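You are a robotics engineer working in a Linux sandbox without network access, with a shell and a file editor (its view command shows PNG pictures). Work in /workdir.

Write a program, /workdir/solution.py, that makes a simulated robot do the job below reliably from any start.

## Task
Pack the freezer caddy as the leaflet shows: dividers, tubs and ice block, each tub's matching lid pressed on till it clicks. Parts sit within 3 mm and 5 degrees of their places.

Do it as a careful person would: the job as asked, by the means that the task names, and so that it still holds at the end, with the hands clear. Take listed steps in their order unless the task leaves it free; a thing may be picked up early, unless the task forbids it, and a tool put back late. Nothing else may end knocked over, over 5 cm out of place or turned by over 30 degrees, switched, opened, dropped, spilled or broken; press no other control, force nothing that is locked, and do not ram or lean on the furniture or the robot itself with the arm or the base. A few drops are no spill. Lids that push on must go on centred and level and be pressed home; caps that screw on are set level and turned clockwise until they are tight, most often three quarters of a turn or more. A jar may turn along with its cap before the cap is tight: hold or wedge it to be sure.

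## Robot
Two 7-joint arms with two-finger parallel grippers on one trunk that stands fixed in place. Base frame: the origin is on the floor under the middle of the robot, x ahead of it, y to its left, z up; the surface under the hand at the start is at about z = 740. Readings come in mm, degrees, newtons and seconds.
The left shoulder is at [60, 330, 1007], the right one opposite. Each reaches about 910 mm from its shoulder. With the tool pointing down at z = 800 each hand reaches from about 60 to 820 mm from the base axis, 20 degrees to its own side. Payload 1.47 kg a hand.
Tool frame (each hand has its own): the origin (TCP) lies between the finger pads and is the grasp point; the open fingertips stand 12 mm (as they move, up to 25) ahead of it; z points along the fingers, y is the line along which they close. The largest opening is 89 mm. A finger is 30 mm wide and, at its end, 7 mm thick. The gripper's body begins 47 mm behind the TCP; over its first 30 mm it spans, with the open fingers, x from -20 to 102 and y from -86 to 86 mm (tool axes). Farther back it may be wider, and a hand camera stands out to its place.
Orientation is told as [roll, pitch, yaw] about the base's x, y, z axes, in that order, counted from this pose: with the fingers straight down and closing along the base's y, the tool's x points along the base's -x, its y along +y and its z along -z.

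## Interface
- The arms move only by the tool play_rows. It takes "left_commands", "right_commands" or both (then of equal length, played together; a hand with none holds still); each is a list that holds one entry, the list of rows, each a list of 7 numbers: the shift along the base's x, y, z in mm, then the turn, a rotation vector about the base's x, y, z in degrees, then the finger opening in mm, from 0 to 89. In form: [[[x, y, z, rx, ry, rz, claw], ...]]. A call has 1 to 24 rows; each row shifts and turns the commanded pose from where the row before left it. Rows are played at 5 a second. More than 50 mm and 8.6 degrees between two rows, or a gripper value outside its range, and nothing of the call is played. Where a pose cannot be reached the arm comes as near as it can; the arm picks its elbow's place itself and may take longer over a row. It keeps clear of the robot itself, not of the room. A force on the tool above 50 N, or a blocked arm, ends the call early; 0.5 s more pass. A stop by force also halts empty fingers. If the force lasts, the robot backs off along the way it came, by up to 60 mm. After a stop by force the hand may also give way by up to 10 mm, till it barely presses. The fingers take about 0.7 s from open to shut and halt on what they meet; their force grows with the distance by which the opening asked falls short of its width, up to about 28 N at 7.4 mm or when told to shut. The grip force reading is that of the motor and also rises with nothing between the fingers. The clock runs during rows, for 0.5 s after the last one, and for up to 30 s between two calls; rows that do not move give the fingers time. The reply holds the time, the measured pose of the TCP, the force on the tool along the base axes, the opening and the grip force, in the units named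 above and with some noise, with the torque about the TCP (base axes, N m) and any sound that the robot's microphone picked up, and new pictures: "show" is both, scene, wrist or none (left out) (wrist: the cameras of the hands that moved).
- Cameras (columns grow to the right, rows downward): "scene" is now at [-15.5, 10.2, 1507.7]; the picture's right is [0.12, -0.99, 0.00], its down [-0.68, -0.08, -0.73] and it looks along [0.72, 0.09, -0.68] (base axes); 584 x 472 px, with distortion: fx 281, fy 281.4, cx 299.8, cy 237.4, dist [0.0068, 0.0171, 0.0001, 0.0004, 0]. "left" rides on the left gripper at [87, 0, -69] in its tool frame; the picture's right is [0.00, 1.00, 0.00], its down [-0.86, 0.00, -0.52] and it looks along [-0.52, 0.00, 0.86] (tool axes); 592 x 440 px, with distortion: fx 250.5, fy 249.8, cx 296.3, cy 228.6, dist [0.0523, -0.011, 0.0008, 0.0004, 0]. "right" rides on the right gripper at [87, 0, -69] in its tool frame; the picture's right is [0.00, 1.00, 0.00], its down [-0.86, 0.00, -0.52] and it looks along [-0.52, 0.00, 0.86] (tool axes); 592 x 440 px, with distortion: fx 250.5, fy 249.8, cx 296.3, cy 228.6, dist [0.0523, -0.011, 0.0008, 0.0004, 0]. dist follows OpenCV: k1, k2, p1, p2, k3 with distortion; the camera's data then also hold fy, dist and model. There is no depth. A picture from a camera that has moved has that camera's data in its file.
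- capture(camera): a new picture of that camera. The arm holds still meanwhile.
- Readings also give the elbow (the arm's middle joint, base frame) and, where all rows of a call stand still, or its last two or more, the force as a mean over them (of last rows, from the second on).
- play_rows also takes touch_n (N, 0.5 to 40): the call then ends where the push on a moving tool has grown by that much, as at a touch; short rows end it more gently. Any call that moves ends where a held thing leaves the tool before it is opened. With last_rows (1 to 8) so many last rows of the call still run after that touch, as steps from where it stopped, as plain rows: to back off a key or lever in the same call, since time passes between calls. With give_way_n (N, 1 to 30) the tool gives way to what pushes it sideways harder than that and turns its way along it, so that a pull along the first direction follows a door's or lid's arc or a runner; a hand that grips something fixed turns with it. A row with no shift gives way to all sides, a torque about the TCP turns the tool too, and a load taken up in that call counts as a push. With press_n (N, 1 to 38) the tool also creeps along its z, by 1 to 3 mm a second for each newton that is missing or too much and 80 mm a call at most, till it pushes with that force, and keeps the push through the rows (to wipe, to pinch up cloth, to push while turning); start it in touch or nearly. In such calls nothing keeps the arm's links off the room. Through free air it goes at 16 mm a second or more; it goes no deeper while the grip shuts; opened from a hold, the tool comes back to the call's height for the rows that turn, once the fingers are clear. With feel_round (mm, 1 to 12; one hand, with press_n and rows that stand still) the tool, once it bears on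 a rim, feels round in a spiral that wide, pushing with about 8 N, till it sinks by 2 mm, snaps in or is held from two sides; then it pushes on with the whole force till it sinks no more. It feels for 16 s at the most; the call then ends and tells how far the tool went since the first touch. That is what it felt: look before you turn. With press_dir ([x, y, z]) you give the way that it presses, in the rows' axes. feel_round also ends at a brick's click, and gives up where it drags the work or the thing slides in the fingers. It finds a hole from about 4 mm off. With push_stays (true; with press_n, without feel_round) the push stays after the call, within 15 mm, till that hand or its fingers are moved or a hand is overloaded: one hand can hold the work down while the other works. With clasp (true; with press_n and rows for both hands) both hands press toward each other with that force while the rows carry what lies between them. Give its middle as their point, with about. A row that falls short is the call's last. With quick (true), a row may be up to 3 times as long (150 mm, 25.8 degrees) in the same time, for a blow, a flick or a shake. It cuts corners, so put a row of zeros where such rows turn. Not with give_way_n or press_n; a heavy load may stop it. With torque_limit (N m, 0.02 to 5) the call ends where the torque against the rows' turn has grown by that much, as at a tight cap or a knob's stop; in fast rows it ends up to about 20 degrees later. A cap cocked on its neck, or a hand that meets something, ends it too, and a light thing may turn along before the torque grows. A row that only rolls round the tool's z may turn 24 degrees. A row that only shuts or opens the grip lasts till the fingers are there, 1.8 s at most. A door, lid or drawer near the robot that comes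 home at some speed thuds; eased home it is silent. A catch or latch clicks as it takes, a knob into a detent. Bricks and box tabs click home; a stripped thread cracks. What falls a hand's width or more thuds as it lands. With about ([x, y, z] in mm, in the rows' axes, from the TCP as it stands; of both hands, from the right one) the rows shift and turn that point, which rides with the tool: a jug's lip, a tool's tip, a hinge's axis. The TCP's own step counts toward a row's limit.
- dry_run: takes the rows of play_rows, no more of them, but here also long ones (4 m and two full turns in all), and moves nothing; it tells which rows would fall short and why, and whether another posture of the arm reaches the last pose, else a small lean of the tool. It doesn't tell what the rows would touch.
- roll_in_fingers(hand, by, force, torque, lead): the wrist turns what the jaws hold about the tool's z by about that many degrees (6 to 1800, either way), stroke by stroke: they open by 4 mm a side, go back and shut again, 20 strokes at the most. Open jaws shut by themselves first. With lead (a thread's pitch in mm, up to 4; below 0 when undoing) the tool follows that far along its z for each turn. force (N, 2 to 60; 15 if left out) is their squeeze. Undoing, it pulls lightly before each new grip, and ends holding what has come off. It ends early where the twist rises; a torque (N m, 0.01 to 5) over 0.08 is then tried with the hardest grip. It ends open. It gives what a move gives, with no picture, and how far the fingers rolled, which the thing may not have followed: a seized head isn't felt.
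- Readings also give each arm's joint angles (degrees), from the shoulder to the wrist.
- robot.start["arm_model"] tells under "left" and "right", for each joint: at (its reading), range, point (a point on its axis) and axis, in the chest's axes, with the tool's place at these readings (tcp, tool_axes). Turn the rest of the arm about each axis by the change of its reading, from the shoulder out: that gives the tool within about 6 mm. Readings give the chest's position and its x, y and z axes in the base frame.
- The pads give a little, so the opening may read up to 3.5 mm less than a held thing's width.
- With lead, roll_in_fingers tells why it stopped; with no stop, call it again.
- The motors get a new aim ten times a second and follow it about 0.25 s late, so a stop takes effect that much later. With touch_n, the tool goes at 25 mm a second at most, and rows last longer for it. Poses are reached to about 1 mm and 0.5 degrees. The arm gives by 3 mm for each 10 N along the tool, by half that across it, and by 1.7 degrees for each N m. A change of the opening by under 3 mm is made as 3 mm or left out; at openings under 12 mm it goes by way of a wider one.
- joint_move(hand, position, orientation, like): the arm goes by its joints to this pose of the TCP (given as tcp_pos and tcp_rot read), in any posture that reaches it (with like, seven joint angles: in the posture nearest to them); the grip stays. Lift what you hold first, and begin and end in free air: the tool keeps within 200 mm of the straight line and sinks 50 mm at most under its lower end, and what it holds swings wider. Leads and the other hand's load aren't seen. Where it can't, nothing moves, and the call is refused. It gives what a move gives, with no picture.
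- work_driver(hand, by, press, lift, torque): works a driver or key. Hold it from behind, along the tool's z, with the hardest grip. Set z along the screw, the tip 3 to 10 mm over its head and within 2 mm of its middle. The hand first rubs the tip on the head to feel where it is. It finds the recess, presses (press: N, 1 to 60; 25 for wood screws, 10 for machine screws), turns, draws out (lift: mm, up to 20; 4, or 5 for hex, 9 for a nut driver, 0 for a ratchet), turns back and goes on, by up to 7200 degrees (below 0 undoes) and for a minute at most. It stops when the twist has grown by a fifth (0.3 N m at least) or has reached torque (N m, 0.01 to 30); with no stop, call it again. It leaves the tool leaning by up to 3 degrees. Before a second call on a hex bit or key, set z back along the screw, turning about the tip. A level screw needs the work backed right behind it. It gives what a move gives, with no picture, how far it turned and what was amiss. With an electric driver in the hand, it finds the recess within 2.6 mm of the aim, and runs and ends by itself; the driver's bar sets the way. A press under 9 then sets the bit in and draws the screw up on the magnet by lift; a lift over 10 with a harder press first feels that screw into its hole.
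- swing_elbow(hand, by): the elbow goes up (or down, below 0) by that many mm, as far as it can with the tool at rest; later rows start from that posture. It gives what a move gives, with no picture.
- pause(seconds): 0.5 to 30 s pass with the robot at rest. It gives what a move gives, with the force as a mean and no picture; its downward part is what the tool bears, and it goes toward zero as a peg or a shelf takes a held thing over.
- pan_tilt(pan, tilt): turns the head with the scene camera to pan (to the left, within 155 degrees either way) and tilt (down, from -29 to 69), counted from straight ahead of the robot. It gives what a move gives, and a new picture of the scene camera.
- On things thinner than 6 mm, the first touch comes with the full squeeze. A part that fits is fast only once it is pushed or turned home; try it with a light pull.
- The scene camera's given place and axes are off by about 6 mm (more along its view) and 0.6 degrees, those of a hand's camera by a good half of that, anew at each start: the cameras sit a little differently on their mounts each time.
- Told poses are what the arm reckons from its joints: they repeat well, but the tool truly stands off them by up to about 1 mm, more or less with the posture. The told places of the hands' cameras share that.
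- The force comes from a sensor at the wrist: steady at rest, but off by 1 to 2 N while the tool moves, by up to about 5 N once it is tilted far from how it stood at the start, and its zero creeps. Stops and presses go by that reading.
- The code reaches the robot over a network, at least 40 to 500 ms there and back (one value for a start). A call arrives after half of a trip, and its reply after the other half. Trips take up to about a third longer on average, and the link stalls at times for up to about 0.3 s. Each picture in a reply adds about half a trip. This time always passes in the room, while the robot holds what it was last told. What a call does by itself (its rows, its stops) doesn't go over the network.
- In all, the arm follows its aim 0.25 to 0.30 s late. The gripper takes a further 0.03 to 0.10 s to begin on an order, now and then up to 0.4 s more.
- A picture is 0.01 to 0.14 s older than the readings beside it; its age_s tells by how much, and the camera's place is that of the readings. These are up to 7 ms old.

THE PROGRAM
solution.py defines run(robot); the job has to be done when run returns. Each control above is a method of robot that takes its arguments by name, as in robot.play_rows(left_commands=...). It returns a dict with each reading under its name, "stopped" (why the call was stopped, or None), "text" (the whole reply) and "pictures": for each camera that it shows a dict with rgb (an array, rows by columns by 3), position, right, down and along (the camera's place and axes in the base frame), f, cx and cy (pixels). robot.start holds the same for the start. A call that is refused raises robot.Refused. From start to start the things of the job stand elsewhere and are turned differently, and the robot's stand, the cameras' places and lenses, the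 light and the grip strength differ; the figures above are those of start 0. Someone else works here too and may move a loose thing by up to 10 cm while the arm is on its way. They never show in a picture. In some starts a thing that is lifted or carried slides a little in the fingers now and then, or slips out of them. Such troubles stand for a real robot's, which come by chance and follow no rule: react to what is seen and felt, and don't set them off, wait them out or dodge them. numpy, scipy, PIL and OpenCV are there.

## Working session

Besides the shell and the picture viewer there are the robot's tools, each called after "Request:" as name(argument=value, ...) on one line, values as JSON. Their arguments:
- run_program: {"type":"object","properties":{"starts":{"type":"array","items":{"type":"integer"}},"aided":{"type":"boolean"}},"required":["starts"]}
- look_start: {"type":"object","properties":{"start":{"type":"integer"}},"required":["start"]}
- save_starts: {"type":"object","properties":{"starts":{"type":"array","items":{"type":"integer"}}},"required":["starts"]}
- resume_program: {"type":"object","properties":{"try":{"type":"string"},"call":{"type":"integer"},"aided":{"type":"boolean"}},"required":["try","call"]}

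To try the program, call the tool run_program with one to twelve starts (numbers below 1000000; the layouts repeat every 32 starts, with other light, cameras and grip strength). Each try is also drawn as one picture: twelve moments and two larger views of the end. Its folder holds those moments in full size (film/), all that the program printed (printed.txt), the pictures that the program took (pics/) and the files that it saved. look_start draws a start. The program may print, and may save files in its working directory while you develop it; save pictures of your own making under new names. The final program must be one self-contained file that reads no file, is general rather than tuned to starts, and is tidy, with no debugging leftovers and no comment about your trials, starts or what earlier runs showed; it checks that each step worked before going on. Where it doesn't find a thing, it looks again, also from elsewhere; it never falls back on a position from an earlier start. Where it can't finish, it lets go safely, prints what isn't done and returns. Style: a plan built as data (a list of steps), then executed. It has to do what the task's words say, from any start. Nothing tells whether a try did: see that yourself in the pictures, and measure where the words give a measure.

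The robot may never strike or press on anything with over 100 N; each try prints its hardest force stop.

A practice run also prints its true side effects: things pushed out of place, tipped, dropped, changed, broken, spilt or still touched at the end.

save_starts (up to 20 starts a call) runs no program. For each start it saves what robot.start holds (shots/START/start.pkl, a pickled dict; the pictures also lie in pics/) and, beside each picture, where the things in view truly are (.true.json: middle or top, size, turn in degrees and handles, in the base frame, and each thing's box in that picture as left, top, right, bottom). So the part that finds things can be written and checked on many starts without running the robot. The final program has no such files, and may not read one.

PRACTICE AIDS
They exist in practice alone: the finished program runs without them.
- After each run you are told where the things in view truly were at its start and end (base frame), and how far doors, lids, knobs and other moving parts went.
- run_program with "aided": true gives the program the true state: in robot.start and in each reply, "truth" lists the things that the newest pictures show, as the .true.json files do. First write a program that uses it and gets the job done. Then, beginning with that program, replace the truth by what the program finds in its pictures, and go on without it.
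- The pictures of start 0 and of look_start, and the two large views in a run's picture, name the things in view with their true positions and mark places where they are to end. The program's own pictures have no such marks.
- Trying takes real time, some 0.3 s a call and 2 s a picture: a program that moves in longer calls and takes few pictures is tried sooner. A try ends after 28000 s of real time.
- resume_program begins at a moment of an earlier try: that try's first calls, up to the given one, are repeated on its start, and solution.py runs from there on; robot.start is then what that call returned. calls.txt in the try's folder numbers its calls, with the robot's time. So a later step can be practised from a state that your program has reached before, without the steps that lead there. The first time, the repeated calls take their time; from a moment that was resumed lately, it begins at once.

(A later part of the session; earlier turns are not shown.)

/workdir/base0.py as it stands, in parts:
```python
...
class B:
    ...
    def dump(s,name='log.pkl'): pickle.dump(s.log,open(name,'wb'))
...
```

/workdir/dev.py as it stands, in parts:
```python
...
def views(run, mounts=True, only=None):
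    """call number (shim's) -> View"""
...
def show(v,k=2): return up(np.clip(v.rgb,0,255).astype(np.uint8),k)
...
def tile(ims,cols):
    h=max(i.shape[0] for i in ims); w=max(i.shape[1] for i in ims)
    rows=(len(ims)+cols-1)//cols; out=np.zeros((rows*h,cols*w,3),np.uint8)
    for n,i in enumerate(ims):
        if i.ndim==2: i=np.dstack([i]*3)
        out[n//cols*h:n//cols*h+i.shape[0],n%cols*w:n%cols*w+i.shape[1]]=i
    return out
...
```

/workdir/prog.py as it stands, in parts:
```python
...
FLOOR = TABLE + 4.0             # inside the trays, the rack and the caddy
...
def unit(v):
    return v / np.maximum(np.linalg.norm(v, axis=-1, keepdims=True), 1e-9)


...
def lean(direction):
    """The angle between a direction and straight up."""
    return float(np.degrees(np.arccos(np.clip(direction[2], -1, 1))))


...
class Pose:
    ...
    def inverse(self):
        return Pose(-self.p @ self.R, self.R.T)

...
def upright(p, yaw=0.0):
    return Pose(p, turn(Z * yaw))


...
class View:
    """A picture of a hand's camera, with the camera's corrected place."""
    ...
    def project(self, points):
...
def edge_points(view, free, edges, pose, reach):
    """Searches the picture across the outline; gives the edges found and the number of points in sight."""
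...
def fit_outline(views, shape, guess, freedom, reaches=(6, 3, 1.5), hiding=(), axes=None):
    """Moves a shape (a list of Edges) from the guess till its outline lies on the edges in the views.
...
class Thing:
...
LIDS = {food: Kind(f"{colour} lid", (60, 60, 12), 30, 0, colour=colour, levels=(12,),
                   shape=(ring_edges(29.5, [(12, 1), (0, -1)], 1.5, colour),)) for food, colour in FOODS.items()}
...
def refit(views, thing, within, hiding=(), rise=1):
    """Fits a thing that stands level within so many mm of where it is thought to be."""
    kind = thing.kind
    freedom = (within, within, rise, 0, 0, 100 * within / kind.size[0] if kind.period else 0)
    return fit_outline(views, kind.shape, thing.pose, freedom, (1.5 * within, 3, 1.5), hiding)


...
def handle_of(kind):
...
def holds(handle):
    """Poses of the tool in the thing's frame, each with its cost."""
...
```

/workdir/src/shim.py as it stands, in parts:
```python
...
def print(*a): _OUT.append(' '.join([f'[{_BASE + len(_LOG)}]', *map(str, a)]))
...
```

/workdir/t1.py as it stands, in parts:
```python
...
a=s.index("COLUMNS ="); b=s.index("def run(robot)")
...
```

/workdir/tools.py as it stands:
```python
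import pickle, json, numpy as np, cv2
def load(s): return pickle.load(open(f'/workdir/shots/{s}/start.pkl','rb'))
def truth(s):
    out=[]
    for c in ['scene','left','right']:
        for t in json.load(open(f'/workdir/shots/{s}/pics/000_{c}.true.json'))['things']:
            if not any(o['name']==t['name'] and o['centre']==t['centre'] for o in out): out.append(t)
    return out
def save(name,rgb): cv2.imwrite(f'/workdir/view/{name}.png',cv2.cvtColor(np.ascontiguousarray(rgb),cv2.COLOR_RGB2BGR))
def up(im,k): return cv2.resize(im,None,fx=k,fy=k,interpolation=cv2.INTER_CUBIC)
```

```bash
cd /workdir && cat src/b_vision.py
```

```text
# ---------------------------------------------------------------- pictures

HUES = {"red": (5, 17), "yellow": (42, 13), "green": (103, 34), "teal": (176, 27), "blue": (215, 13)}


class View:
    """A picture of a hand's camera, with the camera's corrected place."""

    def __init__(self, picture, tool, gap, mount=np.zeros(6), white=np.ones(3)):
        self.rgb = picture["rgb"].astype(np.float32) / np.float32(white)
        self.K = np.array([[picture["f"], 0, picture["cx"]],
                           [0, picture.get("fy", picture["f"]), picture["cy"]], [0, 0, 1.0]])
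        self.dist = np.array(picture.get("dist", np.zeros(5)), float)
        u, _, vt = np.linalg.svd(np.c_[picture["right"], picture["down"], picture["along"]])
        self.told = Pose(picture["position"], u @ vt)
        self.tool, self.gap = tool, gap
        self.maps = {}
        self.remount(mount)

    def remount(self, mount):
        self.camera = self.told.nudged(mount)
        self.free = np.zeros(self.rgb.shape[:2], np.uint8)
        self.free[3:-3, 3:-3] = 1
        self.free = self.without([self.tool.world(hull) for hull in gripper_hulls(self.gap)])

    def without(self, hulls):
        """The mask of usable pixels, less those that the convex hulls cover."""
        covered = np.zeros_like(self.free)
        for hull in filter(len, map(self.in_front, hulls)):
            cv2.fillConvexPoly(covered, cv2.convexHull(np.int32(np.round(self.project(hull)))), 1)
        return self.free & (1 - cv2.dilate(covered, np.ones((7, 7), np.uint8)))

    def in_front(self, hull, nearest=15.0):
        """The part of a convex hull that lies before the camera."""
        depth = self.camera.local(hull)[:, 2:] - nearest
        front = depth[:, 0] > 0
        a, depth_a, b, depth_b = hull[front, None], depth[front, None], hull[~front], depth[~front]
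        return np.r_[hull[front], ((a * depth_b - b * depth_a) / (depth_b - depth_a)).reshape(-1, 3)]

    def project(self, points):
        q = self.camera.local(points)
        xy = q[..., :2] / np.maximum(q[..., 2:], 1e-3)
        k1, k2, p1, p2, k3 = self.dist
        r = np.minimum((xy * xy).sum(-1), 3.0)
        x, y = np.clip(xy[..., 0], -20, 20), np.clip(xy[..., 1], -20, 20)
        gain = 1 + r * (k1 + r * (k2 + r * k3))
        return np.stack([self.K[0, 0] * (x * gain + 2 * p1 * x * y + p2 * (r + 2 * x * x)) + self.K[0, 2],
                         self.K[1, 1] * (y * gain + 2 * p2 * x * y + p1 * (r + 2 * y * y)) + self.K[1, 2]], -1)

    def channel(self, name):
        """A map in which things of that colour stand out; "white" is brightness."""
        if name not in self.maps:
            r, g, b = cv2.split(cv2.GaussianBlur(self.rgb, (0, 0), 0.7))
            self.maps[name] = {"red": lambda: r - (g + b) / 2, "yellow": lambda: (r + g) / 2 - b,
                               "green": lambda: 1.5 * (g - 0.35 * r - 0.65 * b),
                               "teal": lambda: np.minimum(g, b) - r, "blue": lambda: b - (r + g) / 2,
                               "white": lambda: 80 * np.log((r + g + b) / 3 + 20)}[name]()
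        return self.maps[name]

    @cached_property
    def hsv(self):
        return cv2.split(cv2.cvtColor(cv2.GaussianBlur(self.rgb, (0, 0), 1.0), cv2.COLOR_RGB2HSV))

    def coloured(self, name):
        """How surely each pixel has that colour, from 0 to 1."""
        hue, saturation, value = self.hsv
        middle, width = HUES[name]
        least = {"green": 0.1, "teal": 0.2}.get(name, 0.3)
        return (np.clip((width - np.abs(wrap(hue - middle))) / 4 + 0.5, 0, 1)
                * np.clip((saturation * value / (value + 5) - least) / 0.15, 0, 1)).astype(np.float32)

    def tinted(self, name):
        """How surely each pixel has at least a tint of that colour, as food has behind a tub's wall."""
        r, g, b = cv2.split(np.log(cv2.GaussianBlur(self.rgb, (0, 0), 1.2) + 12))
        green, warm = (tint - np.median(tint) for tint in (g - (r + b) / 2, r - b))
        tests = {"red": (-green - 0.055, warm / 4 + 0.02),
                 "yellow": (warm / 5 - 0.055, green + 0.01, warm / 2 - green),
                 "green": (green - 0.045, green - np.abs(warm) / 2 + 0.01)}[name]
        return np.clip(np.min(tests, 0) / 0.04 + 0.5, 0, 1)

    @cached_property
    def wood(self):
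        """The pixels that show wood: a patch that is browner than a lid and far longer than a tub."""
        brown = np.uint8((self.tinted("yellow") > 0.3) & (self.hsv[0] < 36))
        _, labels, boxes, _ = cv2.connectedComponentsWithStats(cv2.morphologyEx(brown, cv2.MORPH_OPEN, np.ones((3, 3))))
        return cv2.dilate(np.uint8((labels > 0) & (boxes[labels, 2:4].max(-1) > 230)), np.ones((7, 7), np.uint8))

    def bright_lines(self):
        """How surely each pixel lies on a thin bright line, from 0 to 1."""
        lines = cv2.morphologyEx(self.channel("white"), cv2.MORPH_TOPHAT, np.ones((9, 9), np.uint8))
        return np.clip((lines - 2) / 8, 0, 1)


def sample(image, pixels):
    pixels = np.asarray(pixels, np.float32)
    if pixels.ndim == 2:
        return sample(image, pixels[None])[0]
    return cv2.remap(image, pixels[..., 0], pixels[..., 1], cv2.INTER_LINEAR)


class Grid:
    """A level raster, on which pictures are laid out as seen from above."""

    def __init__(self, middle, reach, step):
        self.step, self.low = step, np.asarray(middle[:2], float) - reach
        self.xy = self.low + np.stack(np.meshgrid(*[np.arange(0, 2 * r, step) for r in np.broadcast_to(reach, 2)]), -1)

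    def lay(self, view, image, z):
        """The image on the plane at height z, and where on that plane the view sees."""
        pixels = view.project(np.dstack([self.xy, np.full(self.xy.shape[:2], z)]))
        return sample(image, pixels), sample(view.free, pixels) > 0

    def point(self, column, row, z):
        return np.r_[self.low + self.step * np.array([column, row]), z]


# ---------------------------------------------------------------- camera mounts

def texture_matches(views, half=14, search=10):
    """Pairs of views with the rays in which both see the same patches of the table."""
    grid = Grid(np.mean([view.tool.p for view in views], 0), 280, 1.2)
    layers = []
    for view in views:
        layer, seen = grid.lay(view, view.channel("white"), TABLE)
        inner = cv2.erode(np.uint8(seen), np.ones((2 * (half + search) + 1,) * 2, np.uint8), borderValue=0)
        layers.append((cv2.GaussianBlur(layer, (0, 0), 1.0) - cv2.GaussianBlur(layer, (0, 0), 6), inner > 0))
    matches, wide = [], half + search
    for a, b in itertools.combinations(range(len(views)), 2):
        pairs = []
        for i, j in 20 * np.argwhere((layers[a][1] & layers[b][1])[::20, ::20]):
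            patch = layers[a][0][i - half:i + half + 1, j - half:j + half + 1]
            if patch.std() < 0.5:
                continue
            score = cv2.matchTemplate(layers[b][0][i - wide:i + wide + 1, j - wide:j + wide + 1],
                                      patch, cv2.TM_CCOEFF_NORMED)
            _, best, _, (column, row) = cv2.minMaxLoc(score)
            if best < 0.8 or not 0 < min(column, row) <= max(column, row) < 2 * search:
                continue
            w = score[row - 1:row + 2, column - 1:column + 2]
            cross = (w[0, 0] + w[2, 2] - w[0, 2] - w[2, 0]) / 4
            bend = np.array([[w[1, 0] - 2 * best + w[1, 2], cross], [cross, w[0, 1] - 2 * best + w[2, 1]]])
            if np.linalg.eigvalsh(bend)[1] < -0.02:
                fine = np.linalg.solve(bend, [(w[1, 0] - w[1, 2]) / 2, (w[0, 1] - w[2, 1]) / 2])
                pairs.append((grid.point(j, i, TABLE),
                              grid.point(j + column - search + fine[0], i + row - search + fine[1], TABLE)))
        if pairs:
            here, there = np.array(pairs).transpose(1, 0, 2)
            matches.append((a, b, views[a].camera.local(here), views[b].camera.local(there)))
    return matches


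def find_mount(views):
    """How the camera truly sits on the hand: the correction with which all views agree on the table."""
    def on_table(camera, rays):
        d = rays @ camera.R.T
        return camera.p[:2] + d[:, :2] * (TABLE - camera.p[2]) / d[:, 2:]

    def misses(x):
        cameras = [view.told.nudged(x) for view in views]
        return np.concatenate([(on_table(cameras[a], here) - on_table(cameras[b], there)).ravel()
                               for a, b, here, there in matches] + [x / (8, 8, 12, 1, 1, 1)])

    mount = np.zeros(6)
    for scale in (1.5, 0.5):
        matches = texture_matches(views)
        if len(matches) < len(views):
            return None
        mount = least_squares(misses, mount, loss="cauchy", f_scale=scale).x
        for view in views:
            view.remount(mount)
    return mount if np.median(np.abs(misses(mount))) < 0.7 else None


# ---------------------------------------------------------------- outlines

@dataclass
class Edges:
    """Points on a thing's rounded edges, each between two faces with the normals side and top."""
    points: np.ndarray
    along: np.ndarray
    side: np.ndarray
    top: np.ndarray
    rounding: float
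    colour: str
    window: tuple = ()          # the radius and height of a level disc that the points must be seen against

    def at(self, pose):
        along, side, top = (direction @ pose.R.T for direction in (self.along, self.side, self.top))
        return Edges(pose.world(self.points), along, side, top, self.rounding, self.colour)

    def outline(self, eye):
        """The points that are on the outline as seen from eye, and their outward normals."""
        out = unit(np.cross(self.along, eye - self.points))
        out *= np.sign((out * (self.side + self.top)).sum(1))[:, None]
        on = ((out * self.side).sum(1) >= 0) & ((out * self.top).sum(1) >= -0.02)
        if self.window:
            rays = self.points - eye
            on &= np.hypot(*(eye + rays * (self.window[1] - eye[2]) / rays[:, 2:]).T[:2]) < self.window[0]
        inner = self.points - self.rounding * (self.side + self.top)
        return (inner + self.rounding * out)[on], self.along[on], out[on]


def box_edges(size, rounding, colour, pitch, margin=4.0, top_only=False):
    """The edges of a box that stands on the origin."""
    half, rows = np.array(size) / 2, []
    for k, (i, j) in enumerate(((1, 2), (0, 2), (0, 1))):
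        reach = max(half[k] - margin, 0.0)
        for t, si, sj in itertools.product(np.linspace(-reach, reach, int(2 * reach / pitch) + 1), (-1, 1), (-1, 1)):
            if not top_only or (j == 2 and sj > 0):
                along, side, top = np.eye(3)[k], si * np.eye(3)[i], sj * np.eye(3)[j]
                rows.append((t * along + (side + top) * half + Z * half[2], along, side, top))
    return Edges(*np.array(rows).transpose(1, 0, 2), rounding, colour)


def ring_edges(radius, levels, rounding, colour, window=(), count=64):
    """Level circles round the origin; each level is (z, 1 for a top edge, -1 for a foot, 0 for a bare disc)."""
    side = np.tile(circle(1, 0, count), (len(levels), 1))
    z, facing = np.repeat(np.array(levels, float), count, 0).T
    return Edges(radius * side + np.outer(z, Z), np.cross(Z, side), side, np.outer(facing, Z), rounding, colour, window)


@dataclass
class Fit:
    pose: Pose
    support: float              # the share of the outline in sight that lies on an edge
    count: int                  # the number of points on an edge
    witnesses: int              # the number of views that have a fair share of them
    change: np.ndarray          # the shift and turn from the guess
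    doubt: np.ndarray           # how far these may be off

    def __bool__(self):
        return self.support > 0.55 and self.count > 15


def edge_points(view, free, edges, pose, reach):
    """Searches the picture across the outline; gives the edges found and the number of points in sight."""
    points, along, out = edges.outline(pose.local(view.camera.p))
    if not len(points):
        return None, 0
    pixels = view.project(pose.world(points))
    tangent = unit(view.project(pose.world(points + 0.2 * along)) - pixels)
    normal = tangent[:, ::-1] * (1, -1)
    scale = ((view.project(pose.world(points + 0.2 * out)) - pixels) * normal).sum(1) / 0.2
    normal *= np.sign(scale)[:, None]
    seen = sample(free, pixels) > 0
    if not seen.any():
        return None, 0
    points, pixels, tangent, normal = points[seen], pixels[seen], tangent[seen], normal[seen]
    span = max(reach * np.median(np.abs(scale[seen])), 2.0)
    steps = np.arange(-np.ceil(span) - 1, np.ceil(span) + 1.1, 0.5)
    line = pixels[:, None] + normal[:, None] * steps[:, None]
    profile = sum(sample(view.channel(edges.colour), line + k * tangent[:, None]) for k in (-1.5, 0, 1.5)) / 3
    fall = (profile[:, :-4] - profile[:, 4:]) / 2 * (sample(free, line)[:, 2:-2] > 0)
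    steps, rows = steps[2:-2], np.arange(len(points))
    best = np.clip((fall * np.exp(-0.5 * (steps / span) ** 2)).argmax(1), 1, len(steps) - 2)
    for _ in range(3):
        best = np.clip(best + np.argmax([fall[rows, best + k] for k in (-1, 0, 1)], 0) - 1, 1, len(steps) - 2)
    before, peak, after = (fall[rows, best + k] for k in (-1, 0, 1))
    good = (peak > max(1.5, 0.2 * np.percentile(peak, 75))) & (peak >= before) & (peak >= after)
    offset = steps[best] + 0.25 * (before - after) / np.minimum(before - 2 * peak + after, -1e-6)
    return (view, points[good], (pixels + normal * offset[:, None])[good], normal[good]), len(points)


def fit_outline(views, shape, guess, freedom, reaches=(6, 3, 1.5), hiding=(), axes=None):
    """Moves a shape (a list of Edges) from the guess till its outline lies on the edges in the views.

    freedom tells how far the guess may be off along and about the axes (its own, if none are given).
    hiding lists the hulls of things that stand in front.
    """
    freedom, axes = np.array(freedom, float), axes or guess
    basis, offset = np.diag(freedom)[:, freedom > 0], axes.inverse() @ guess
    masks = [view.without(hiding) for view in views]

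    def moved(x):
        return axes.nudged(basis @ x) @ offset

    def misses(x):
        pose = moved(x)
        return np.concatenate([((view.project(pose.world(points)) - pixels) * normal).sum(1)
                               for view, points, pixels, normal in found])

    x = np.zeros(basis.shape[1])
    for reach in reaches:
        results = [edge_points(view, mask, edges, moved(x), reach)
                   for view, mask in zip(views, masks) for edges in shape]
        found = [result for result, count in results if count and len(result[1])]
        if sum(len(result[1]) for result in found) < 8:
            return Fit(guess, 0.0, 0, 0, 0 * freedom, freedom)
        for _ in range(5):
            miss = misses(x)
            slope = np.array([misses(x + 1e-3 * e) - miss for e in np.eye(len(x))]).T / 1e-3
            weight = 1 / (1 + (miss / max(0.5, 1.5 * np.median(np.abs(miss)))) ** 2)
            stiffness = slope.T @ (slope * weight[:, None]) + np.eye(len(x))
            x = x - np.linalg.solve(stiffness, slope.T @ (weight * miss) + x)
    hits = Counter(itertools.compress([view for view, points, _, _ in found for _ in points], np.abs(misses(x)) < 1.2))
    count = sum(hits.values())
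    doubt = np.sqrt(np.diag(basis @ np.linalg.inv(stiffness) @ basis.T))
    support, witnesses = count / sum(n for _, n in results), sum(n > 15 for n in hits.values())
    return Fit(moved(x), support, count, witnesses, basis @ x, doubt)
```

```bash
cd /workdir && python3 m59.py 037 035 2>&1 | tail -30; cat src/e_grips.py
```

```text
{'divider': (np.float64(-0.51), np.float64(0.51)), 'tub': (np.float64(0.64), np.float64(0.86)), 'lid': (np.float64(-0.18), np.float64(0.42)), 'block': (np.float64(0.34), np.float64(0.41))}
axes: (toward the camera, left of that)
right camera side [0.61 0.64]
tub-stand              149 [-0.24 -0.18] [0.33 0.26]
low                    149 [ 0.23 -0.05] [0.36 0.34]
end-stand              149 [-0.66 -0.22] [0.82 0.51]
end-tub                149 [-0.42 -0.04] [0.7  0.43]
pushed                 23 [-1.07 -0.27] [0.63 0.42]
first in hand          149 [-0.59  0.07 -0.07 -0.12  0.07 -0.96 -1.35] [0.79 0.79 0.39 0.82 0.77 0.58 0.42]
second in hand         149 [-0.13 -0.06  0.09  0.38 -0.07 -0.77 -1.46] [0.34 0.32 0.4  0.35 0.33 0.56 1.1 ]
left camera side [0.75 0.14]
tub-stand              19 [ 0.17 -0.16] [0.37 0.35]
low                    19 [ 0.25 -0.1 ] [0.35 0.54]
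end-stand              19 [-0.02 -0.47] [0.56 0.63]
end-tub                19 [-0.18 -0.31] [0.39 0.47]
pushed                 1 [0. 0.] [0. 0.]
first in hand          19 [-0.44 -0.2  -0.19 -0.22 -0.2  -0.9  -1.04] [0.59 0.57 0.52 0.59 0.56 0.6  0.71]
second in hand         19 [ 0.1  -0.06 -0.06  0.34 -0.06 -0.59 -0.8 ] [0.22 0.26 0.55 0.19 0.25 0.44 1.22]
stand in own axes      168 [0.14 0.04] [0.54 0.44]
tilt 0-2 end-stand     89 [-0.91 -0.23] [0.75 0.46]
   retried 0.17
tilt 2-12 end-stand    30 [-0.66 -0.4 ] [0.79 0.52]
   retried 0.17
tilt 12-40 end-stand   49 [ 0.04 -0.18] [0.55 0.62]
   retried 0.06


# ---------------------------------------------------------------- choosing grips

@dataclass
class Handle:
    """How a kind of thing is held."""
    width: float                # between the pads
    low: float                  # of the fingertips over the thing's foot
    tilts: tuple                # of the tool, about the line along which it closes
    shifts: tuple = (0,)        # of the grip along the thing, toward the wrist
    leans: tuple = (0,)         # of the tool across the thing as it picks, which the thing can follow
    period: float = 0.0         # the turn after which the grip is the same; 0 if the grip is on something round


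def handle_of(kind):
    if kind is LONG:
        return Handle(4, 17, (0, 10, 20, 30), (35, 105), (0, -2, 2, -4, 4, -6, 6, -8, 8), 180)
    if kind is SHORT:
        return Handle(4, 16, (0, 10, 20, 30), (24,), (0, -2, 2, -4, 4, -6, 6), 180)
    if kind is ICE:
        return Handle(16, 59, (0, 5, 10))
    if kind in TUBS.values():
        return Handle(54, 39, (0, 5, 10, 15, 20))
    return Handle(60, kind.size[2] - 10.5, (0, 5, 10, 15, 20, 25, 30))


UPPER_EDGE = Handle(60, 6, (0, 5))          # of a lid, with the fingertips level with a tray's rim


def opening_for(width):
    """The opening with which the fingers come and go."""
    return width + (20 if width < 20 else 12)


def holds(handle):
    """Poses of the tool in the thing's frame, each with its cost."""
    for tilt, shift in itertools.product(handle.tilts, handle.shifts):
        R = tool_axes(0, tilt)
        aside = 0.0 if handle.period else min(9.0, 0.45 * tilt)
        tip = np.array([shift - aside, 0, handle.low + 15 * np.sin(np.radians(tilt))])
        cost = ((tilt - 10) / 30) ** 2 if handle.period else tilt / 15
        yield Pose(tip - R[:, 2] * fingertip(handle.width), R), cost + 0.002 * shift


@lru_cache(maxsize=None)
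def gripper_points(width):
    """Points on the fingers, on the way that they close, and on the gripper's body and camera, in the tool frame."""
    tip, half = fingertip(opening_for(width)), opening_for(width) / 2
    finger = np.r_[corners(np.linspace(-15, 15, 5), (half + 7,), (tip, tip - 12, tip - 25, tip - 38)),
                   corners(np.linspace(-15, 15, 5), (half + 1, width / 2 + 2), (fingertip(width),)),
                   corners((-9, 0, 9), (half + 12.5,), (tip - 8, tip - 22, tip - 38)),
                   corners((-15, 15), (half + 18,), (tip - 38,)), corners((-15, 15), (half + 44,), (tip - 66,)),
                   corners((-22, 60, 104), (0, 48), (-47, -77))]
    return np.r_[finger, finger * (1, -1, 1)]


def room_cost(tool, points, obstacles):
    """Grows as the points, which ride with the tool, come within a few mm of an obstacle."""
    near = [thing for thing in obstacles if flat_distance(thing.pose.p, tool.p) < 130 + thing.kind.size[0] / 2]
    return (max([0.0] + [7 - thing.distance(tool.world(points)).min() for thing in near]) / 3) ** 2


def reach_cost(arm, tool):
    return 3 * max(arm.strain(tool), arm.strain(tool.shifted(Z * 70)))


def lifted(tool, held=NOTHING, height=CLEAR):
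    """The tool pose, raised till the fingers and the points that they hold are above that height."""
    lowest = tool.world(np.r_[corners((-15, 15), (-20, 20), (25,)), held])[:, 2].min()
    return tool.shifted(Z * max(0.0, height - lowest))


def viewpoint(tool, point, bearing):
    """The tool pose, shifted level till its camera sees the point so many degrees beyond its axis."""
    ray = tool.R @ turn(Y * (bearing - CAMERA_TILT)) @ Z
    eye = tool.world(CAMERA_IN_TOOL)
    return tool.shifted(point - eye - ray * (point[2] - eye[2]) / ray[2])


@dataclass
class Grip:
    """A way to bring a thing to its place: the tool lies at frame @ hold."""
    arm: Arm
    handle: Handle
    hold: Pose
    pick: Pose                  # the frame at which it is picked, in the thing's frame
    place: Pose                 # the frame at which it is set down, in the place's frame
    cost: float

    def tool_on(self, thing):
        return thing.pose @ self.pick @ self.hold


def best_frame(arm, width, hold, pose, frames, obstacles):
    """The cheapest of the frames (each with its own cost) for the hold, at a thing or a place with this pose."""
    points, best = gripper_points(width), (np.inf, None)
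    for frame, cost in frames:
        tool = pose @ frame @ hold
        cost += reach_cost(arm, tool)
        if cost < best[0]:
            cost += room_cost(tool, points, obstacles)
            best = min(best, (cost, frame), key=lambda entry: entry[0])
    return best


def choose_grip(arms, thing, around_thing, place, around_place, handle=None):
    """The arm, hold and turns that are easiest to reach and keep farthest from the things around."""
    kind, handle = thing.kind, handle or handle_of(thing.kind)
    turns = np.arange(0, 360, handle.period or 5)
    picks = [(Pose(R=turn(Z * yaw) @ turn(X * roll)), (roll / 4) ** 2) for yaw in turns for roll in handle.leans]
    grips = []
    for arm, (hold, cost) in itertools.product(arms, holds(handle)):
        pick_cost, pick = best_frame(arm, handle.width, hold, thing.pose, picks, around_thing)
        yaws = pick.yaw + np.arange(0, 360, kind.period) if kind.period else turns
        places = [(upright((0, 0, 0), yaw), 0.0) for yaw in yaws]
        place_cost, set_down = best_frame(arm, handle.width, hold, place, places, around_place)
        grips.append(Grip(arm, handle, hold, pick, set_down, cost + pick_cost + place_cost))
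    return min(grips, key=lambda grip: grip.cost)
```

```bash
cd /workdir && cat src/d_arm.py; cat dev.py | head -80
```

```text
# ---------------------------------------------------------------- arms

OPEN = 89.0
WRIST = 247.0                   # behind the TCP
WRIST_ASIDE = 76.0              # from the tool's axis
UPPER_ARM, FOREARM = 297.7, 351.2
FOREARM_KINK = 12.75            # between the forearm's axis and the line from the elbow to the wrist
LONGEST_STRETCH = 641.0         # from the shoulder to the wrist, with the elbow a little bent
SHOULDER_ROLL, WRIST_ROLL = 2, 4
HOME = np.array([370.0, 380.0, 1000.0])         # of the left hand
HOME_POSTURE = [5.0, -34.0, -10.0, 141.0, -6.0, 72.0, -48.0]


def swing_and_yaw(R):
    """Splits the tool's axes into a lean from the vertical (a rotation vector) and a yaw that follows it."""
    axis = np.cross(-Z, R[:, 2])
    swing = unit(axis) * np.degrees(np.arctan2(np.linalg.norm(axis), -R[2, 2]))
    yaw = heading((turn(-swing) @ R @ FINGERS_DOWN)[:, 0])
    return turn(-Z * yaw) @ swing, yaw


class Arm:
    """One arm with its gripper and camera. Keeps track of the commanded pose."""

    def __init__(self, body, side):
        self.body, self.side = body, side
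        self.sign = 1 if side == "left" else -1
        model = body.reading["arm_model"][side]
        self.shoulder = np.array(model["point"][0]) + body.reading["chest position"]
        self.aim, self.claw = self.pose, OPEN
        self.mount, self.white, self.calibrated = np.zeros(6), np.ones(3), False

    def read(self, name):
        return self.body.reading[f"{self.side}_{name}"]

    @property
    def pose(self):
        R = Rotation.from_euler("xyz", self.read("tcp_rot"), degrees=True).as_matrix()
        return Pose(self.read("tcp_pos"), R @ FINGERS_DOWN)

    @property
    def gap(self):
        return self.read("finger_gap")

    @property
    def force(self):
        return np.array(self.read("ft_force"))

    def stretch(self, pose):
        """The least distance from the shoulder at which the wrist can lie for this tool pose."""
        x, y, z = pose.local(self.shoulder)
        return float(np.hypot(np.hypot(x, y) - WRIST_ASIDE, z + WRIST))

    def forearm(self, pose):
        """The direction of the forearm in the tool's frame, with the elbow up."""
        direction = -pose.local(self.shoulder)
        for _ in range(2):
            line = pose.world([*-WRIST_ASIDE * unit(direction[:2]), -WRIST]) - self.shoulder
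            length, level = np.sqrt(line @ line), unit(line * (1, 1, 0))
            at_wrist = np.arccos(min((length ** 2 + FOREARM ** 2 - UPPER_ARM ** 2) / (2 * length * FOREARM), 1))
            slope = np.arcsin(line[2] / length) - at_wrist - np.radians(FOREARM_KINK)
            direction = (np.cos(slope) * level + np.sin(slope) * Z) @ pose.R
        return direction

    def twist(self, pose):
        """How far the last joint is from the middle of its range, counted like a yaw."""
        return heading(self.forearm(pose))

    def strain(self, pose):
        """Near 0 for an easy pose, and 1 at a limit.

        The limits are the reach, the last joint's range, a straight wrist and the other hand in its home pose.
        """
        forearm = self.forearm(pose)
        twist, apart = abs(heading(forearm)), flat_distance(pose.world(-Z * 120), HOME * (1, -self.sign, 1))
        excess = ((self.stretch(pose) - LONGEST_STRETCH + 25) / 25, (twist - 90) / 50, (30 - lean(forearm)) / 18,
                  (300 - apart) / 70)
        return twist / 900 + sum(max(0.0, part) ** 3 for part in excess)

    def within_reach(self, pose):
        """The pose, drawn toward the shoulder as far as need be."""
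        inward = unit((self.shoulder - pose.p) * (1, 1, 0))
        return pose.shifted(1.1 * max(0.0, self.stretch(pose) - LONGEST_STRETCH) * inward)

    def path(self, start, twist, goal, step, pivot):
        """Poses from start to goal, with pivot (tool frame) on a straight line and the wrist not wound up."""
        (swing0, yaw0), (swing1, yaw1) = swing_and_yaw(start.R), swing_and_yaw(goal.R)
        a, b = start.world(pivot), goal.world(pivot)
        spin = wrap(yaw1 - yaw0)
        ahead = twist + spin - wrap(heading(goal.p - self.shoulder) - heading(start.p - self.shoulder))
        spin += 360 * round((self.twist(goal) - ahead) / 360) if abs(ahead) > 150 else 0
        angle = np.hypot(spin, np.linalg.norm(swing1 - swing0))
        length = np.linalg.norm(b - a) + np.radians(angle) * np.linalg.norm(pivot)
        count = int(np.ceil(max(length / step, angle / 8.0, 1e-6)))
        weights = np.r_[0.4, np.ones(count), 0.4] if step > 10 and count > 1 else np.ones(count)
        poses = []
        for t in np.cumsum(weights) / weights.sum():
            R = turn(Z * (yaw0 + t * spin)) @ turn(swing0 + t * (swing1 - swing0)) @ FINGERS_DOWN
            pose = Pose(a + t * (b - a) - R @ pivot, R)
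            poses.append(self.within_reach(pose) if abs(spin) > 20 else pose)
        return poses

    def play(self, poses, **options):
        """Plays rows through the poses. Gives the reason for a stop, or None."""
        for first in range(0, len(poses), 24):
            part = poses[first:first + 24]
            rows = [[*(b.p - a.p).tolist(), *turn_vector(b.R @ a.R.T).tolist(), float(self.claw)]
                    for a, b in zip([self.aim] + part, part)]
            reply = self.body.call("play_rows", **{f"{self.side}_commands": [rows]}, **options)
            self.aim = self.pose if reply["stopped"] else part[-1]
            if reply["stopped"]:
                return reply["stopped"]
        return None

    def move(self, *goals, step=45.0, pivot=np.zeros(3), touch=None):
        """Goes through the goals. With touch, tells whether it stopped on something; else it has to arrive."""
        poses, start = [], self.aim
        twist = self.sign * self.read("joint angles")[6]
        for goal in goals:
            poses += self.path(start, twist, goal, step, pivot)
            start, twist = goal, self.twist(goal)
        stopped = self.play(poses + [start], **({"touch_n": touch} if touch else {}))
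        if stopped:
            if touch and "force" in stopped:
                return True
            raise Trouble(f"the {self.side} arm was {stopped}")
        here = self.pose
        shift, angle = here.p - start.p, turn_vector(here.R @ start.R.T)
        if np.linalg.norm(shift) > 6 or np.linalg.norm(angle) > 2.5:
            self.aim = here
            raise FellShort(f"the {self.side} arm fell short by {np.linalg.norm(shift):.0f} mm "
                            f"and {np.linalg.norm(angle):.0f} degrees")
        if not touch:
            self.aim = Pose(start.p + 0.4 * shift, turn(0.4 * angle) @ start.R)
        if not touch and step > 20 and len(poses) > 5:
            self.raise_elbow()
        return False

    def raise_elbow(self):
        """The elbow creeps sideways as the arm works, toward the wall or the head. This swings it back up."""
        across = unit(np.cross(Z, self.pose.world(-WRIST * Z) - self.shoulder))
        if abs((self.read("elbow") - self.shoulder) @ across) > 90:
            before = self.read("elbow"), self.pose.p #DBG
            self.body.call("swing_elbow", hand=self.side, by=150)
            print("   elbow", self.side, before[0], self.read("elbow"), self.pose.p - before[1], self.body.reading["stopped"]) #DBG

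    def turned_over(self, joint):
        """Whether that joint has swung round, so that it and its neighbours near the ends of their ranges."""
        return abs(self.read("joint angles")[joint]) > 100

    def way_up(self, held=NOTHING):
        """Poses that lead straight up, and on till the hand is clear of whatever may have fallen."""
        return lifted(self.aim, held), self.within_reach(lifted(self.aim, held, HIGH))

    def go_home(self):
        """Goes up and out of the other arm's way, and turns back the shoulder and the wrist."""
        home = Pose(HOME * (1, self.sign, 1), tool_axes(135 * self.sign))
        with suppress(FellShort):
            if np.linalg.norm(self.pose.p - home.p) > 10:
                self.move(*self.way_up(), *[] if self.turned_over(WRIST_ROLL) else [home])
        if np.linalg.norm(self.pose.p - home.p) > 10 or self.turned_over(SHOULDER_ROLL) or self.turned_over(WRIST_ROLL):
            before = self.read("joint angles") #DBG
            self.body.call("joint_move", hand=self.side, position=home.p.tolist(), orientation=[0, 0, 135 * self.sign],
                           like=HOME_POSTURE)
            self.aim = home
            print("   unwound", self.side, before, self.read("joint angles"), self.pose.p) #DBG

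    def press(self, force, sink):
        """Pushes down till something clicks, the force is reached or the tool has sunk so far; then eases off.

        The arm's joints give under the push, so each step steers the tool back over the spot.
        """
        start, rest = self.pose, self.force[2]
        for _ in range(20):
            here = self.pose
            if self.body.clicked or self.force[2] - rest > force or start.p[2] - here.p[2] > sink:
                break
            goal = Pose(self.aim.p + (start.p - here.p) * (1, 1, 0) - 2.5 * Z, start.R @ here.R.T @ self.aim.R)
            if self.play([goal]):
                break
        print("   pressed", _, self.pose.p - start.p, self.force) #DBG
        self.move(Pose([*start.p[:2], self.pose.p[2]], start.R), step=5)

    def set_claw(self, opening):
        self.claw = opening
        self.play([self.aim] * 2)

    @property
    def holding(self):
        return self.gap > self.claw + 2

    def shut_on(self, width, less, more):
        """Grips something of that width, or so much less or more, or else opens again."""
        opening = self.claw
        self.set_claw(max(0.0, width - less - 9))
        gap = self.gap
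        if not self.holding or not -less <= gap - width <= more:
            self.set_claw(opening)
            raise Trouble(f"the {self.side} fingers shut to {gap:.0f} mm instead of {width:.0f} mm")

    def look(self):
        picture = self.body.call("capture", camera=self.side)["pictures"][self.side]
        return View(picture, self.pose, self.gap, self.mount, self.white)

    def calibrate(self):
        """Finds the camera's mount and colour cast from views of the bare table before the robot."""
        stations = [(0, 0, 160, 45, 0), (0, 0, 100, 135, 0), (0, 0, 160, 225, 0), (0, 0, 100, 305, 0),
                    (0, 0, 100, 225, 0), (0, 0, 130, 180, 25), (0, 170, 160, 135, 0), (0, 0, 160, 135, 0),
                    (0, -150, 160, 135, 0), (-30, 0, 130, 110, -22), (0, -30, 100, 45, 0)]
        for x, y in ((390, 200), (340, 110)):
            views = []
            for dx, dy, height, yaw, tilt in stations:
                self.move(Pose((x + dx, self.sign * (y + dy), TABLE + height), tool_axes(self.sign * yaw, tilt)))
                views.append(self.look())
            mount = find_mount(views)
            if mount is not None:
                pixels = np.concatenate([view.rgb[view.free > 0][::20] for view in views])
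                grey = pixels[(np.ptp(pixels, axis=1) < 0.3 * pixels.max(1)) & (pixels.max(1) > 80)]
                self.mount, self.white = mount, np.median(grey / grey.mean(1, keepdims=True), 0)
                self.calibrated = True
                return
        raise Trouble(f"the {self.side} camera could not be calibrated")


class Body:
    """The robot, with its newest readings and what it has heard."""

    def __init__(self, robot):
        self.robot, self.reading = robot, dict(robot.start)
        self.clicked = False
        self.left, self.right = Arm(self, "left"), Arm(self, "right")

    def call(self, control, **arguments):
        try:
            reply = getattr(self.robot, control)(**arguments)
        except self.robot.Refused as refusal:
            raise Trouble(f"{control} was refused: {refusal}")
        self.reading.update(reply)
        self.clicked |= any(line.startswith("heard") and ("snap" in line or "click" in line)
                            for line in reply["text"].splitlines())
        return reply

    def other(self, arm):
        return self.right if arm is self.left else self.left
import pickle, glob, json, os, numpy as np, cv2
import prog as P
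from prog import *
from tools import save, up
np.set_printoptions(precision=2, suppress=True, linewidth=200)
def log(run): return pickle.load(open(f'/workdir/runs/{run}/log.pkl','rb'))
def views(run, mounts=True, only=None):
    """call number (shim's) -> View"""
    L=log(run); files=sorted([f for f in glob.glob(f'/workdir/runs/{run}/pics/*.png') if not os.path.basename(f).startswith('000')], key=lambda f:int(os.path.basename(f).split('_')[0]))
    caps=[]; acc={}
    for i,(n,k,e) in enumerate(L):
        acc={**acc,**e}
        if e['pictures']: caps.append((i+1,k,acc))
        acc={a:b for a,b in acc.items() if a!='view'}
    last={}
    for i,k,e in caps:
        if 'view' in e: last[e['view'][0]]=e['view'][1:]
    out={}; files=files[len(files)-len(caps):]
    for (i,k,e),f in zip(caps,files):
        if only is not None and i not in only: continue
        side=k['camera']; assert side in f
        pic=dict(e['pictures'][side]); pic['rgb']=cv2.imread(f)[...,::-1]
        R=Rotation.from_euler("xyz", e[side+"_tcp_rot"], degrees=True).as_matrix()
        v=View(pic,Pose(e[side+'_tcp_pos'],R@FINGERS_DOWN),e[side+'_finger_gap'],*last[side])
        v.n=i; v.side=side; v.truth=e.get('truth'); v.file=f
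        out[i]=v
    return out
def show(v,k=2): return up(np.clip(v.rgb,0,255).astype(np.uint8),k)
def dots(im,px,k,col=(255,0,255),r=1):
    for p in np.reshape(px,(-1,2)): cv2.circle(im,tuple(np.int32(np.round(((p+0.5)*k-0.5)*16))),r*16,col,-1,cv2.LINE_AA,4)
def draw(im,v,shape,pose,k,col=(255,0,255)):
    for e in shape:
        pts,_,_=e.outline(pose.local(v.camera.p))
        if len(pts):
            px=v.project(pose.world(pts)); px=px[(np.abs(px)<2000).all(1)]; dots(im,px,k,col)
def tile(ims,cols):
    h=max(i.shape[0] for i in ims); w=max(i.shape[1] for i in ims)
    rows=(len(ims)+cols-1)//cols; out=np.zeros((rows*h,cols*w,3),np.uint8)
    for n,i in enumerate(ims):
        if i.ndim==2: i=np.dstack([i]*3)
        out[n//cols*h:n//cols*h+i.shape[0],n%cols*w:n%cols*w+i.shape[1]]=i
    return out
def surveys(s):
    V=list(views(f'007_start{s}').values())
    return [v for v in V if v.side=='left'][-3:],[v for v in V if v.side=='right'][-3:]
```

```bash
cd /workdir && cat > m60.py <<'E'
import sys,re,pickle,glob
from dev import *
rows=[]
for d in sorted(glob.glob('runs/037*')):
    run=d[5:]; calls=[]; name=''
    for t in open(d+'/out.txt'):
        m=re.search(r'STEP (\d+) the (.*) at',t)
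        if m: name=m[2]; cur={'name':name,'run':run,'spot':[],'hand':[]}; calls.append(cur)
        if 'lid' not in name or t[0]!='[': continue
        c=int(re.match(r'\[(\d+)\]',t)[1])
        if 'spot [' in t: cur['spot'].append(c)
        if 'in hand' in t: cur['hand'].append(c)
        m=re.search(r'take .* at \[(.*?)\]',t)
        if m: cur['at']=np.float64(m[1].split())
    calls=[c for c in calls if len(c['spot'])==2 and len(c['hand'])>=2]
    V=views(run,only={x for c in calls for x in c['spot']+c['hand'][:2]})
    for c in calls:
        try: c['V']=[V[x] for x in c['spot']+c['hand'][:2]]
        except KeyError as e: print('miss',run,c); continue
        for v in c['V']: v.rgb=v.rgb.astype(np.float16)
        rows.append(c)
print(len(rows)); pickle.dump(rows,open('/tmp/m60.pkl','wb'))
ims=[]
for c in rows[:2]:
    for v in (c['V'][1],c['V'][3]):
        v.rgb=np.float32(v.rgb); ims.append(show(v,3)[500:1150,550:1250])
save('a',tile(ims,2)) if False else cv2.imwrite('view/a.png',tile(ims,2)[...,::-1])
E
python3 m60.py
```

```text
78
```

View /workdir/view/a.png

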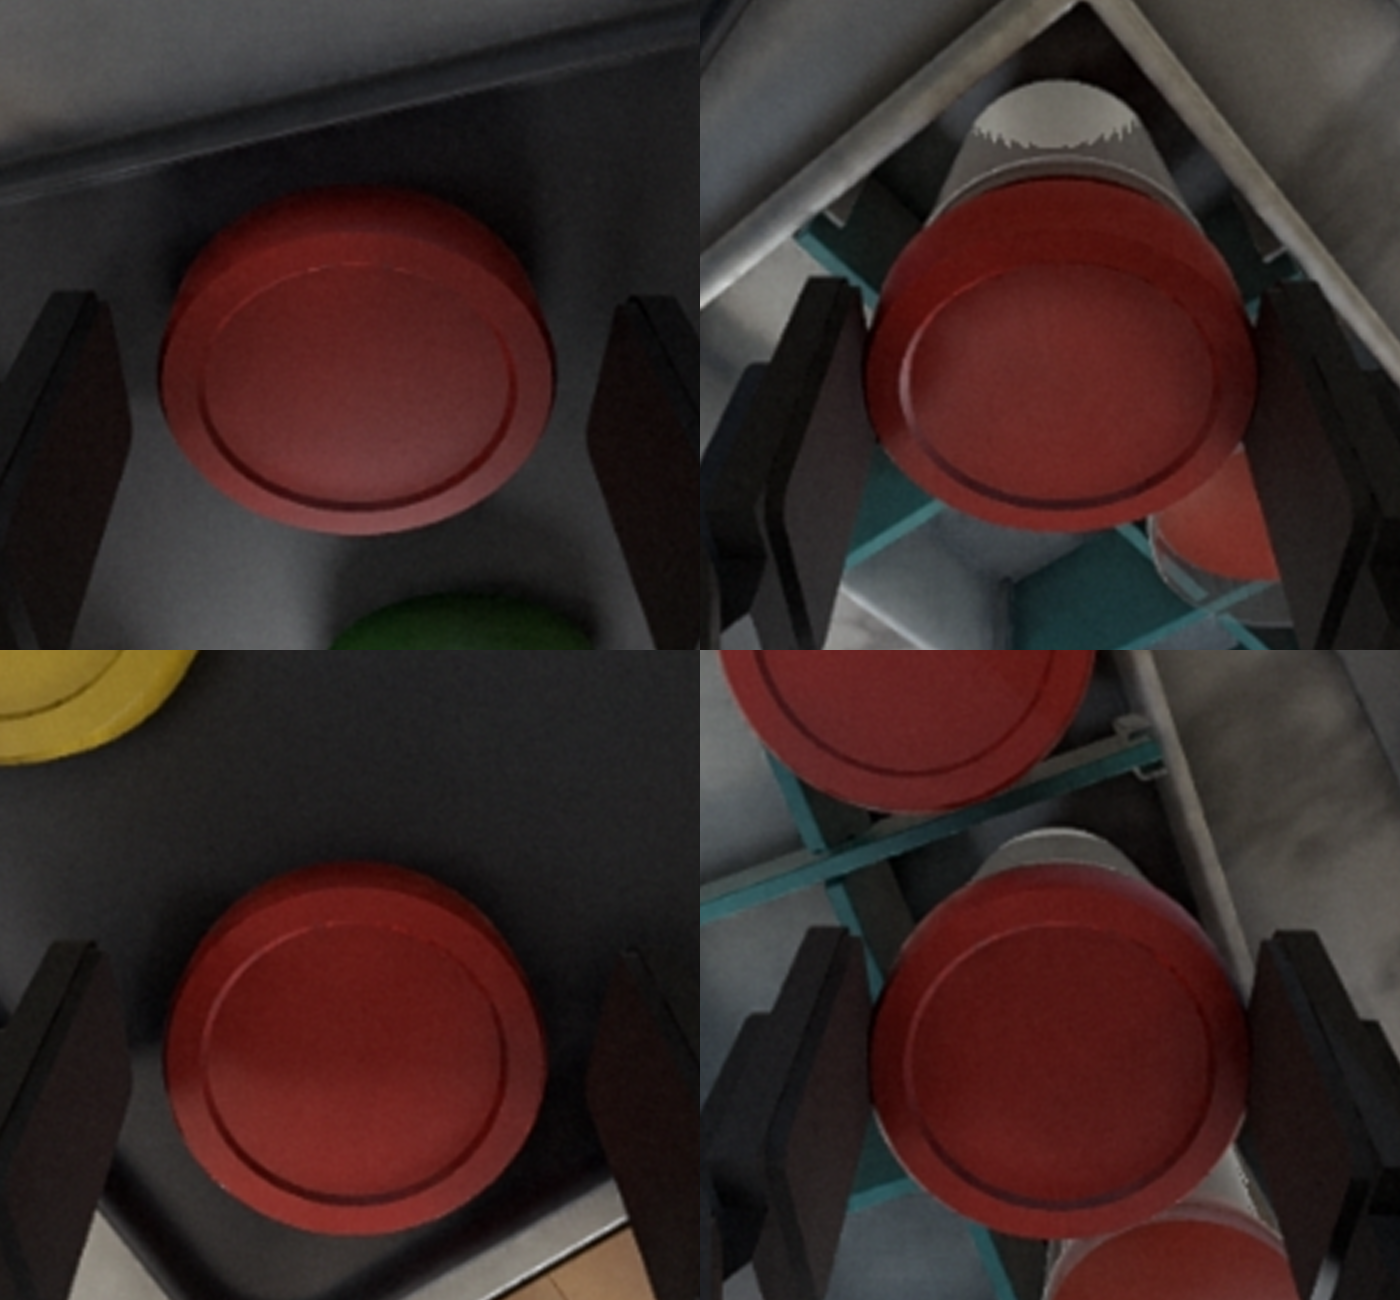

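```bash
cd /workdir && cat > m61.py <<'E'
import pickle
from dev import *
rows=pickle.load(open('/tmp/m60.pkl','rb'))
data=[]
for c in rows:
    kind=next(k for k in LIDS.values() if k.name==c['name'])
    for v in c['V']: v.rgb=np.float32(v.rgb); v.maps={}
    a,b=c['V'][:2]
    tilt=round(lean(-b.tool.R[:,2])/5)*5
    hold=next(h for h,_ in holds(replace(handle_of(kind),tilts=(tilt,))))
    g=b.tool@hold.inverse(); g=upright([*g.p[:2],FLOOR],0)
    if lean(-b.tool.R[:,2])>40: continue
    f=refit([a,b],Thing(kind,g),4)
    if f.support<0.8: continue
    obs=[]
    for n,v in enumerate(c['V']):
        if n==2: continue
        pose=f.pose
        if n==3:
            g=v.tool@hold.inverse(); g=upright(g.p,0)
            h=fit_outline([v],kind.shape,g,(3,3,0.5,0,0,0),(5,2,1.5)); pose=h.pose
            if h.support<0.7: break
        (vv,pts,px,nrm),cnt=edge_points(v,v.free,kind.shape[0],pose,1.5)
        obs.append((v.camera,v.K,v.dist,pose.p,pts,px,nrm,g.p[2],v.tool))
    else: data.append((kind.colour,tilt,c['run'],obs))
    for v in c['V']: v.maps={}; v.rgb=None
pickle.dump(data,open('/tmp/m61.pkl','wb')); print(len(data))
E
python3 m61.py
cat > m62.py <<'E'
import pickle
from dev import *
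data=pickle.load(open('/tmp/m61.pkl','rb'))
class V: project=View.project
def resid(o,p,S):
    cam,K,dist,p0,pts,px,nrm,z0,tool=o; v=V(); v.camera,v.K,v.dist=cam,K,dist
    top=pts[:,2]>6; u=unit(pts*(1,1,0))
    q=u*np.where(top,S[0],S[1])[:,None]+np.outer(np.where(top,S[2],0),Z)
    return ((v.project(q+p)-px)*nrm).sum(1)
def solve(D,use):
    def f(x):
        S=x[:3]; out=[]
        for i,d in enumerate(D):
            p=x[3+6*i:9+6*i]; o=d[3]
            if 0 in use: out.append(resid(o[0],o[0][3]+p[:3],S))
            if 1 in use: out+= [resid(o[1],o[1][3]+p[:3],S)]
            if 2 in use: out+=[resid(o[2],o[2][3]+p[3:],S)]
            out+=[[(o[0][3][2]+p[2]-FLOOR)/2,(o[2][3][2]+p[5]-o[2][7])/2],p*1e-3]
        return np.concatenate(out)
    x=least_squares(f,np.r_[29,29,11,np.zeros(6*len(D))],loss='soft_l1',f_scale=0.4,max_nfev=15).x
    P_=x[3:].reshape(-1,6)
    ax=[unit(d[3][2][8].R[:,0]*(1,1,0)) for d in D]
    print(len(D),use,x[:3],'z floor',np.mean([d[3][0][3][2]+p[2]-FLOOR for d,p in zip(D,P_)]).round(2),'z hand',np.mean([d[3][2][3][2]+p[5]-d[3][2][7] for d,p in zip(D,P_)]).round(2),'toward cam',np.mean([p[3:]@a for p,a in zip(P_,ax)]).round(2),'mad',np.median(np.abs(f(x))).round(3))
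for col in ('red','yellow','green'):
    D=[d for d in data if d[0]==col][:14]
    for use in ((0,1),(2,),(0,1,2)): print(col,end=' '); solve(D,use)
E
time python3 m62.py
```

```text
78
red 14 (0, 1) [29.31 29.49 11.35] z floor -0.27 z hand 0.0 toward cam 0.0 mad 0.218
red 14 (2,) [28.61 29.07 12.35] z floor -0.0 z hand 0.02 toward cam 0.02 mad 0.172
red 14 (0, 1, 2) [29.29 29.44 11.55] z floor -0.42 z hand -0.36 toward cam -0.58 mad 0.229
yellow 14 (0, 1) [29.3  29.42 11.46] z floor -0.39 z hand 0.0 toward cam 0.0 mad 0.234
yellow 14 (2,) [27.93 28.94 12.84] z floor -0.0 z hand -0.06 toward cam 0.09 mad 0.115
yellow 14 (0, 1, 2) [29.27 29.35 11.67] z floor -0.53 z hand -0.47 toward cam -0.68 mad 0.227
green 14 (0, 1) [29.3  29.36 11.56] z floor -0.4 z hand 0.0 toward cam -0.0 mad 0.191
green 14 (2,) [28.33 28.78 12.73] z floor -0.0 z hand -0.02 toward cam 0.33 mad 0.136
green 14 (0, 1, 2) [29.28 29.32 11.75] z floor -0.53 z hand -0.76 toward cam -0.59 mad 0.199
real	0m22.205s
user	0m28.602s
sys	0m0.197s
```

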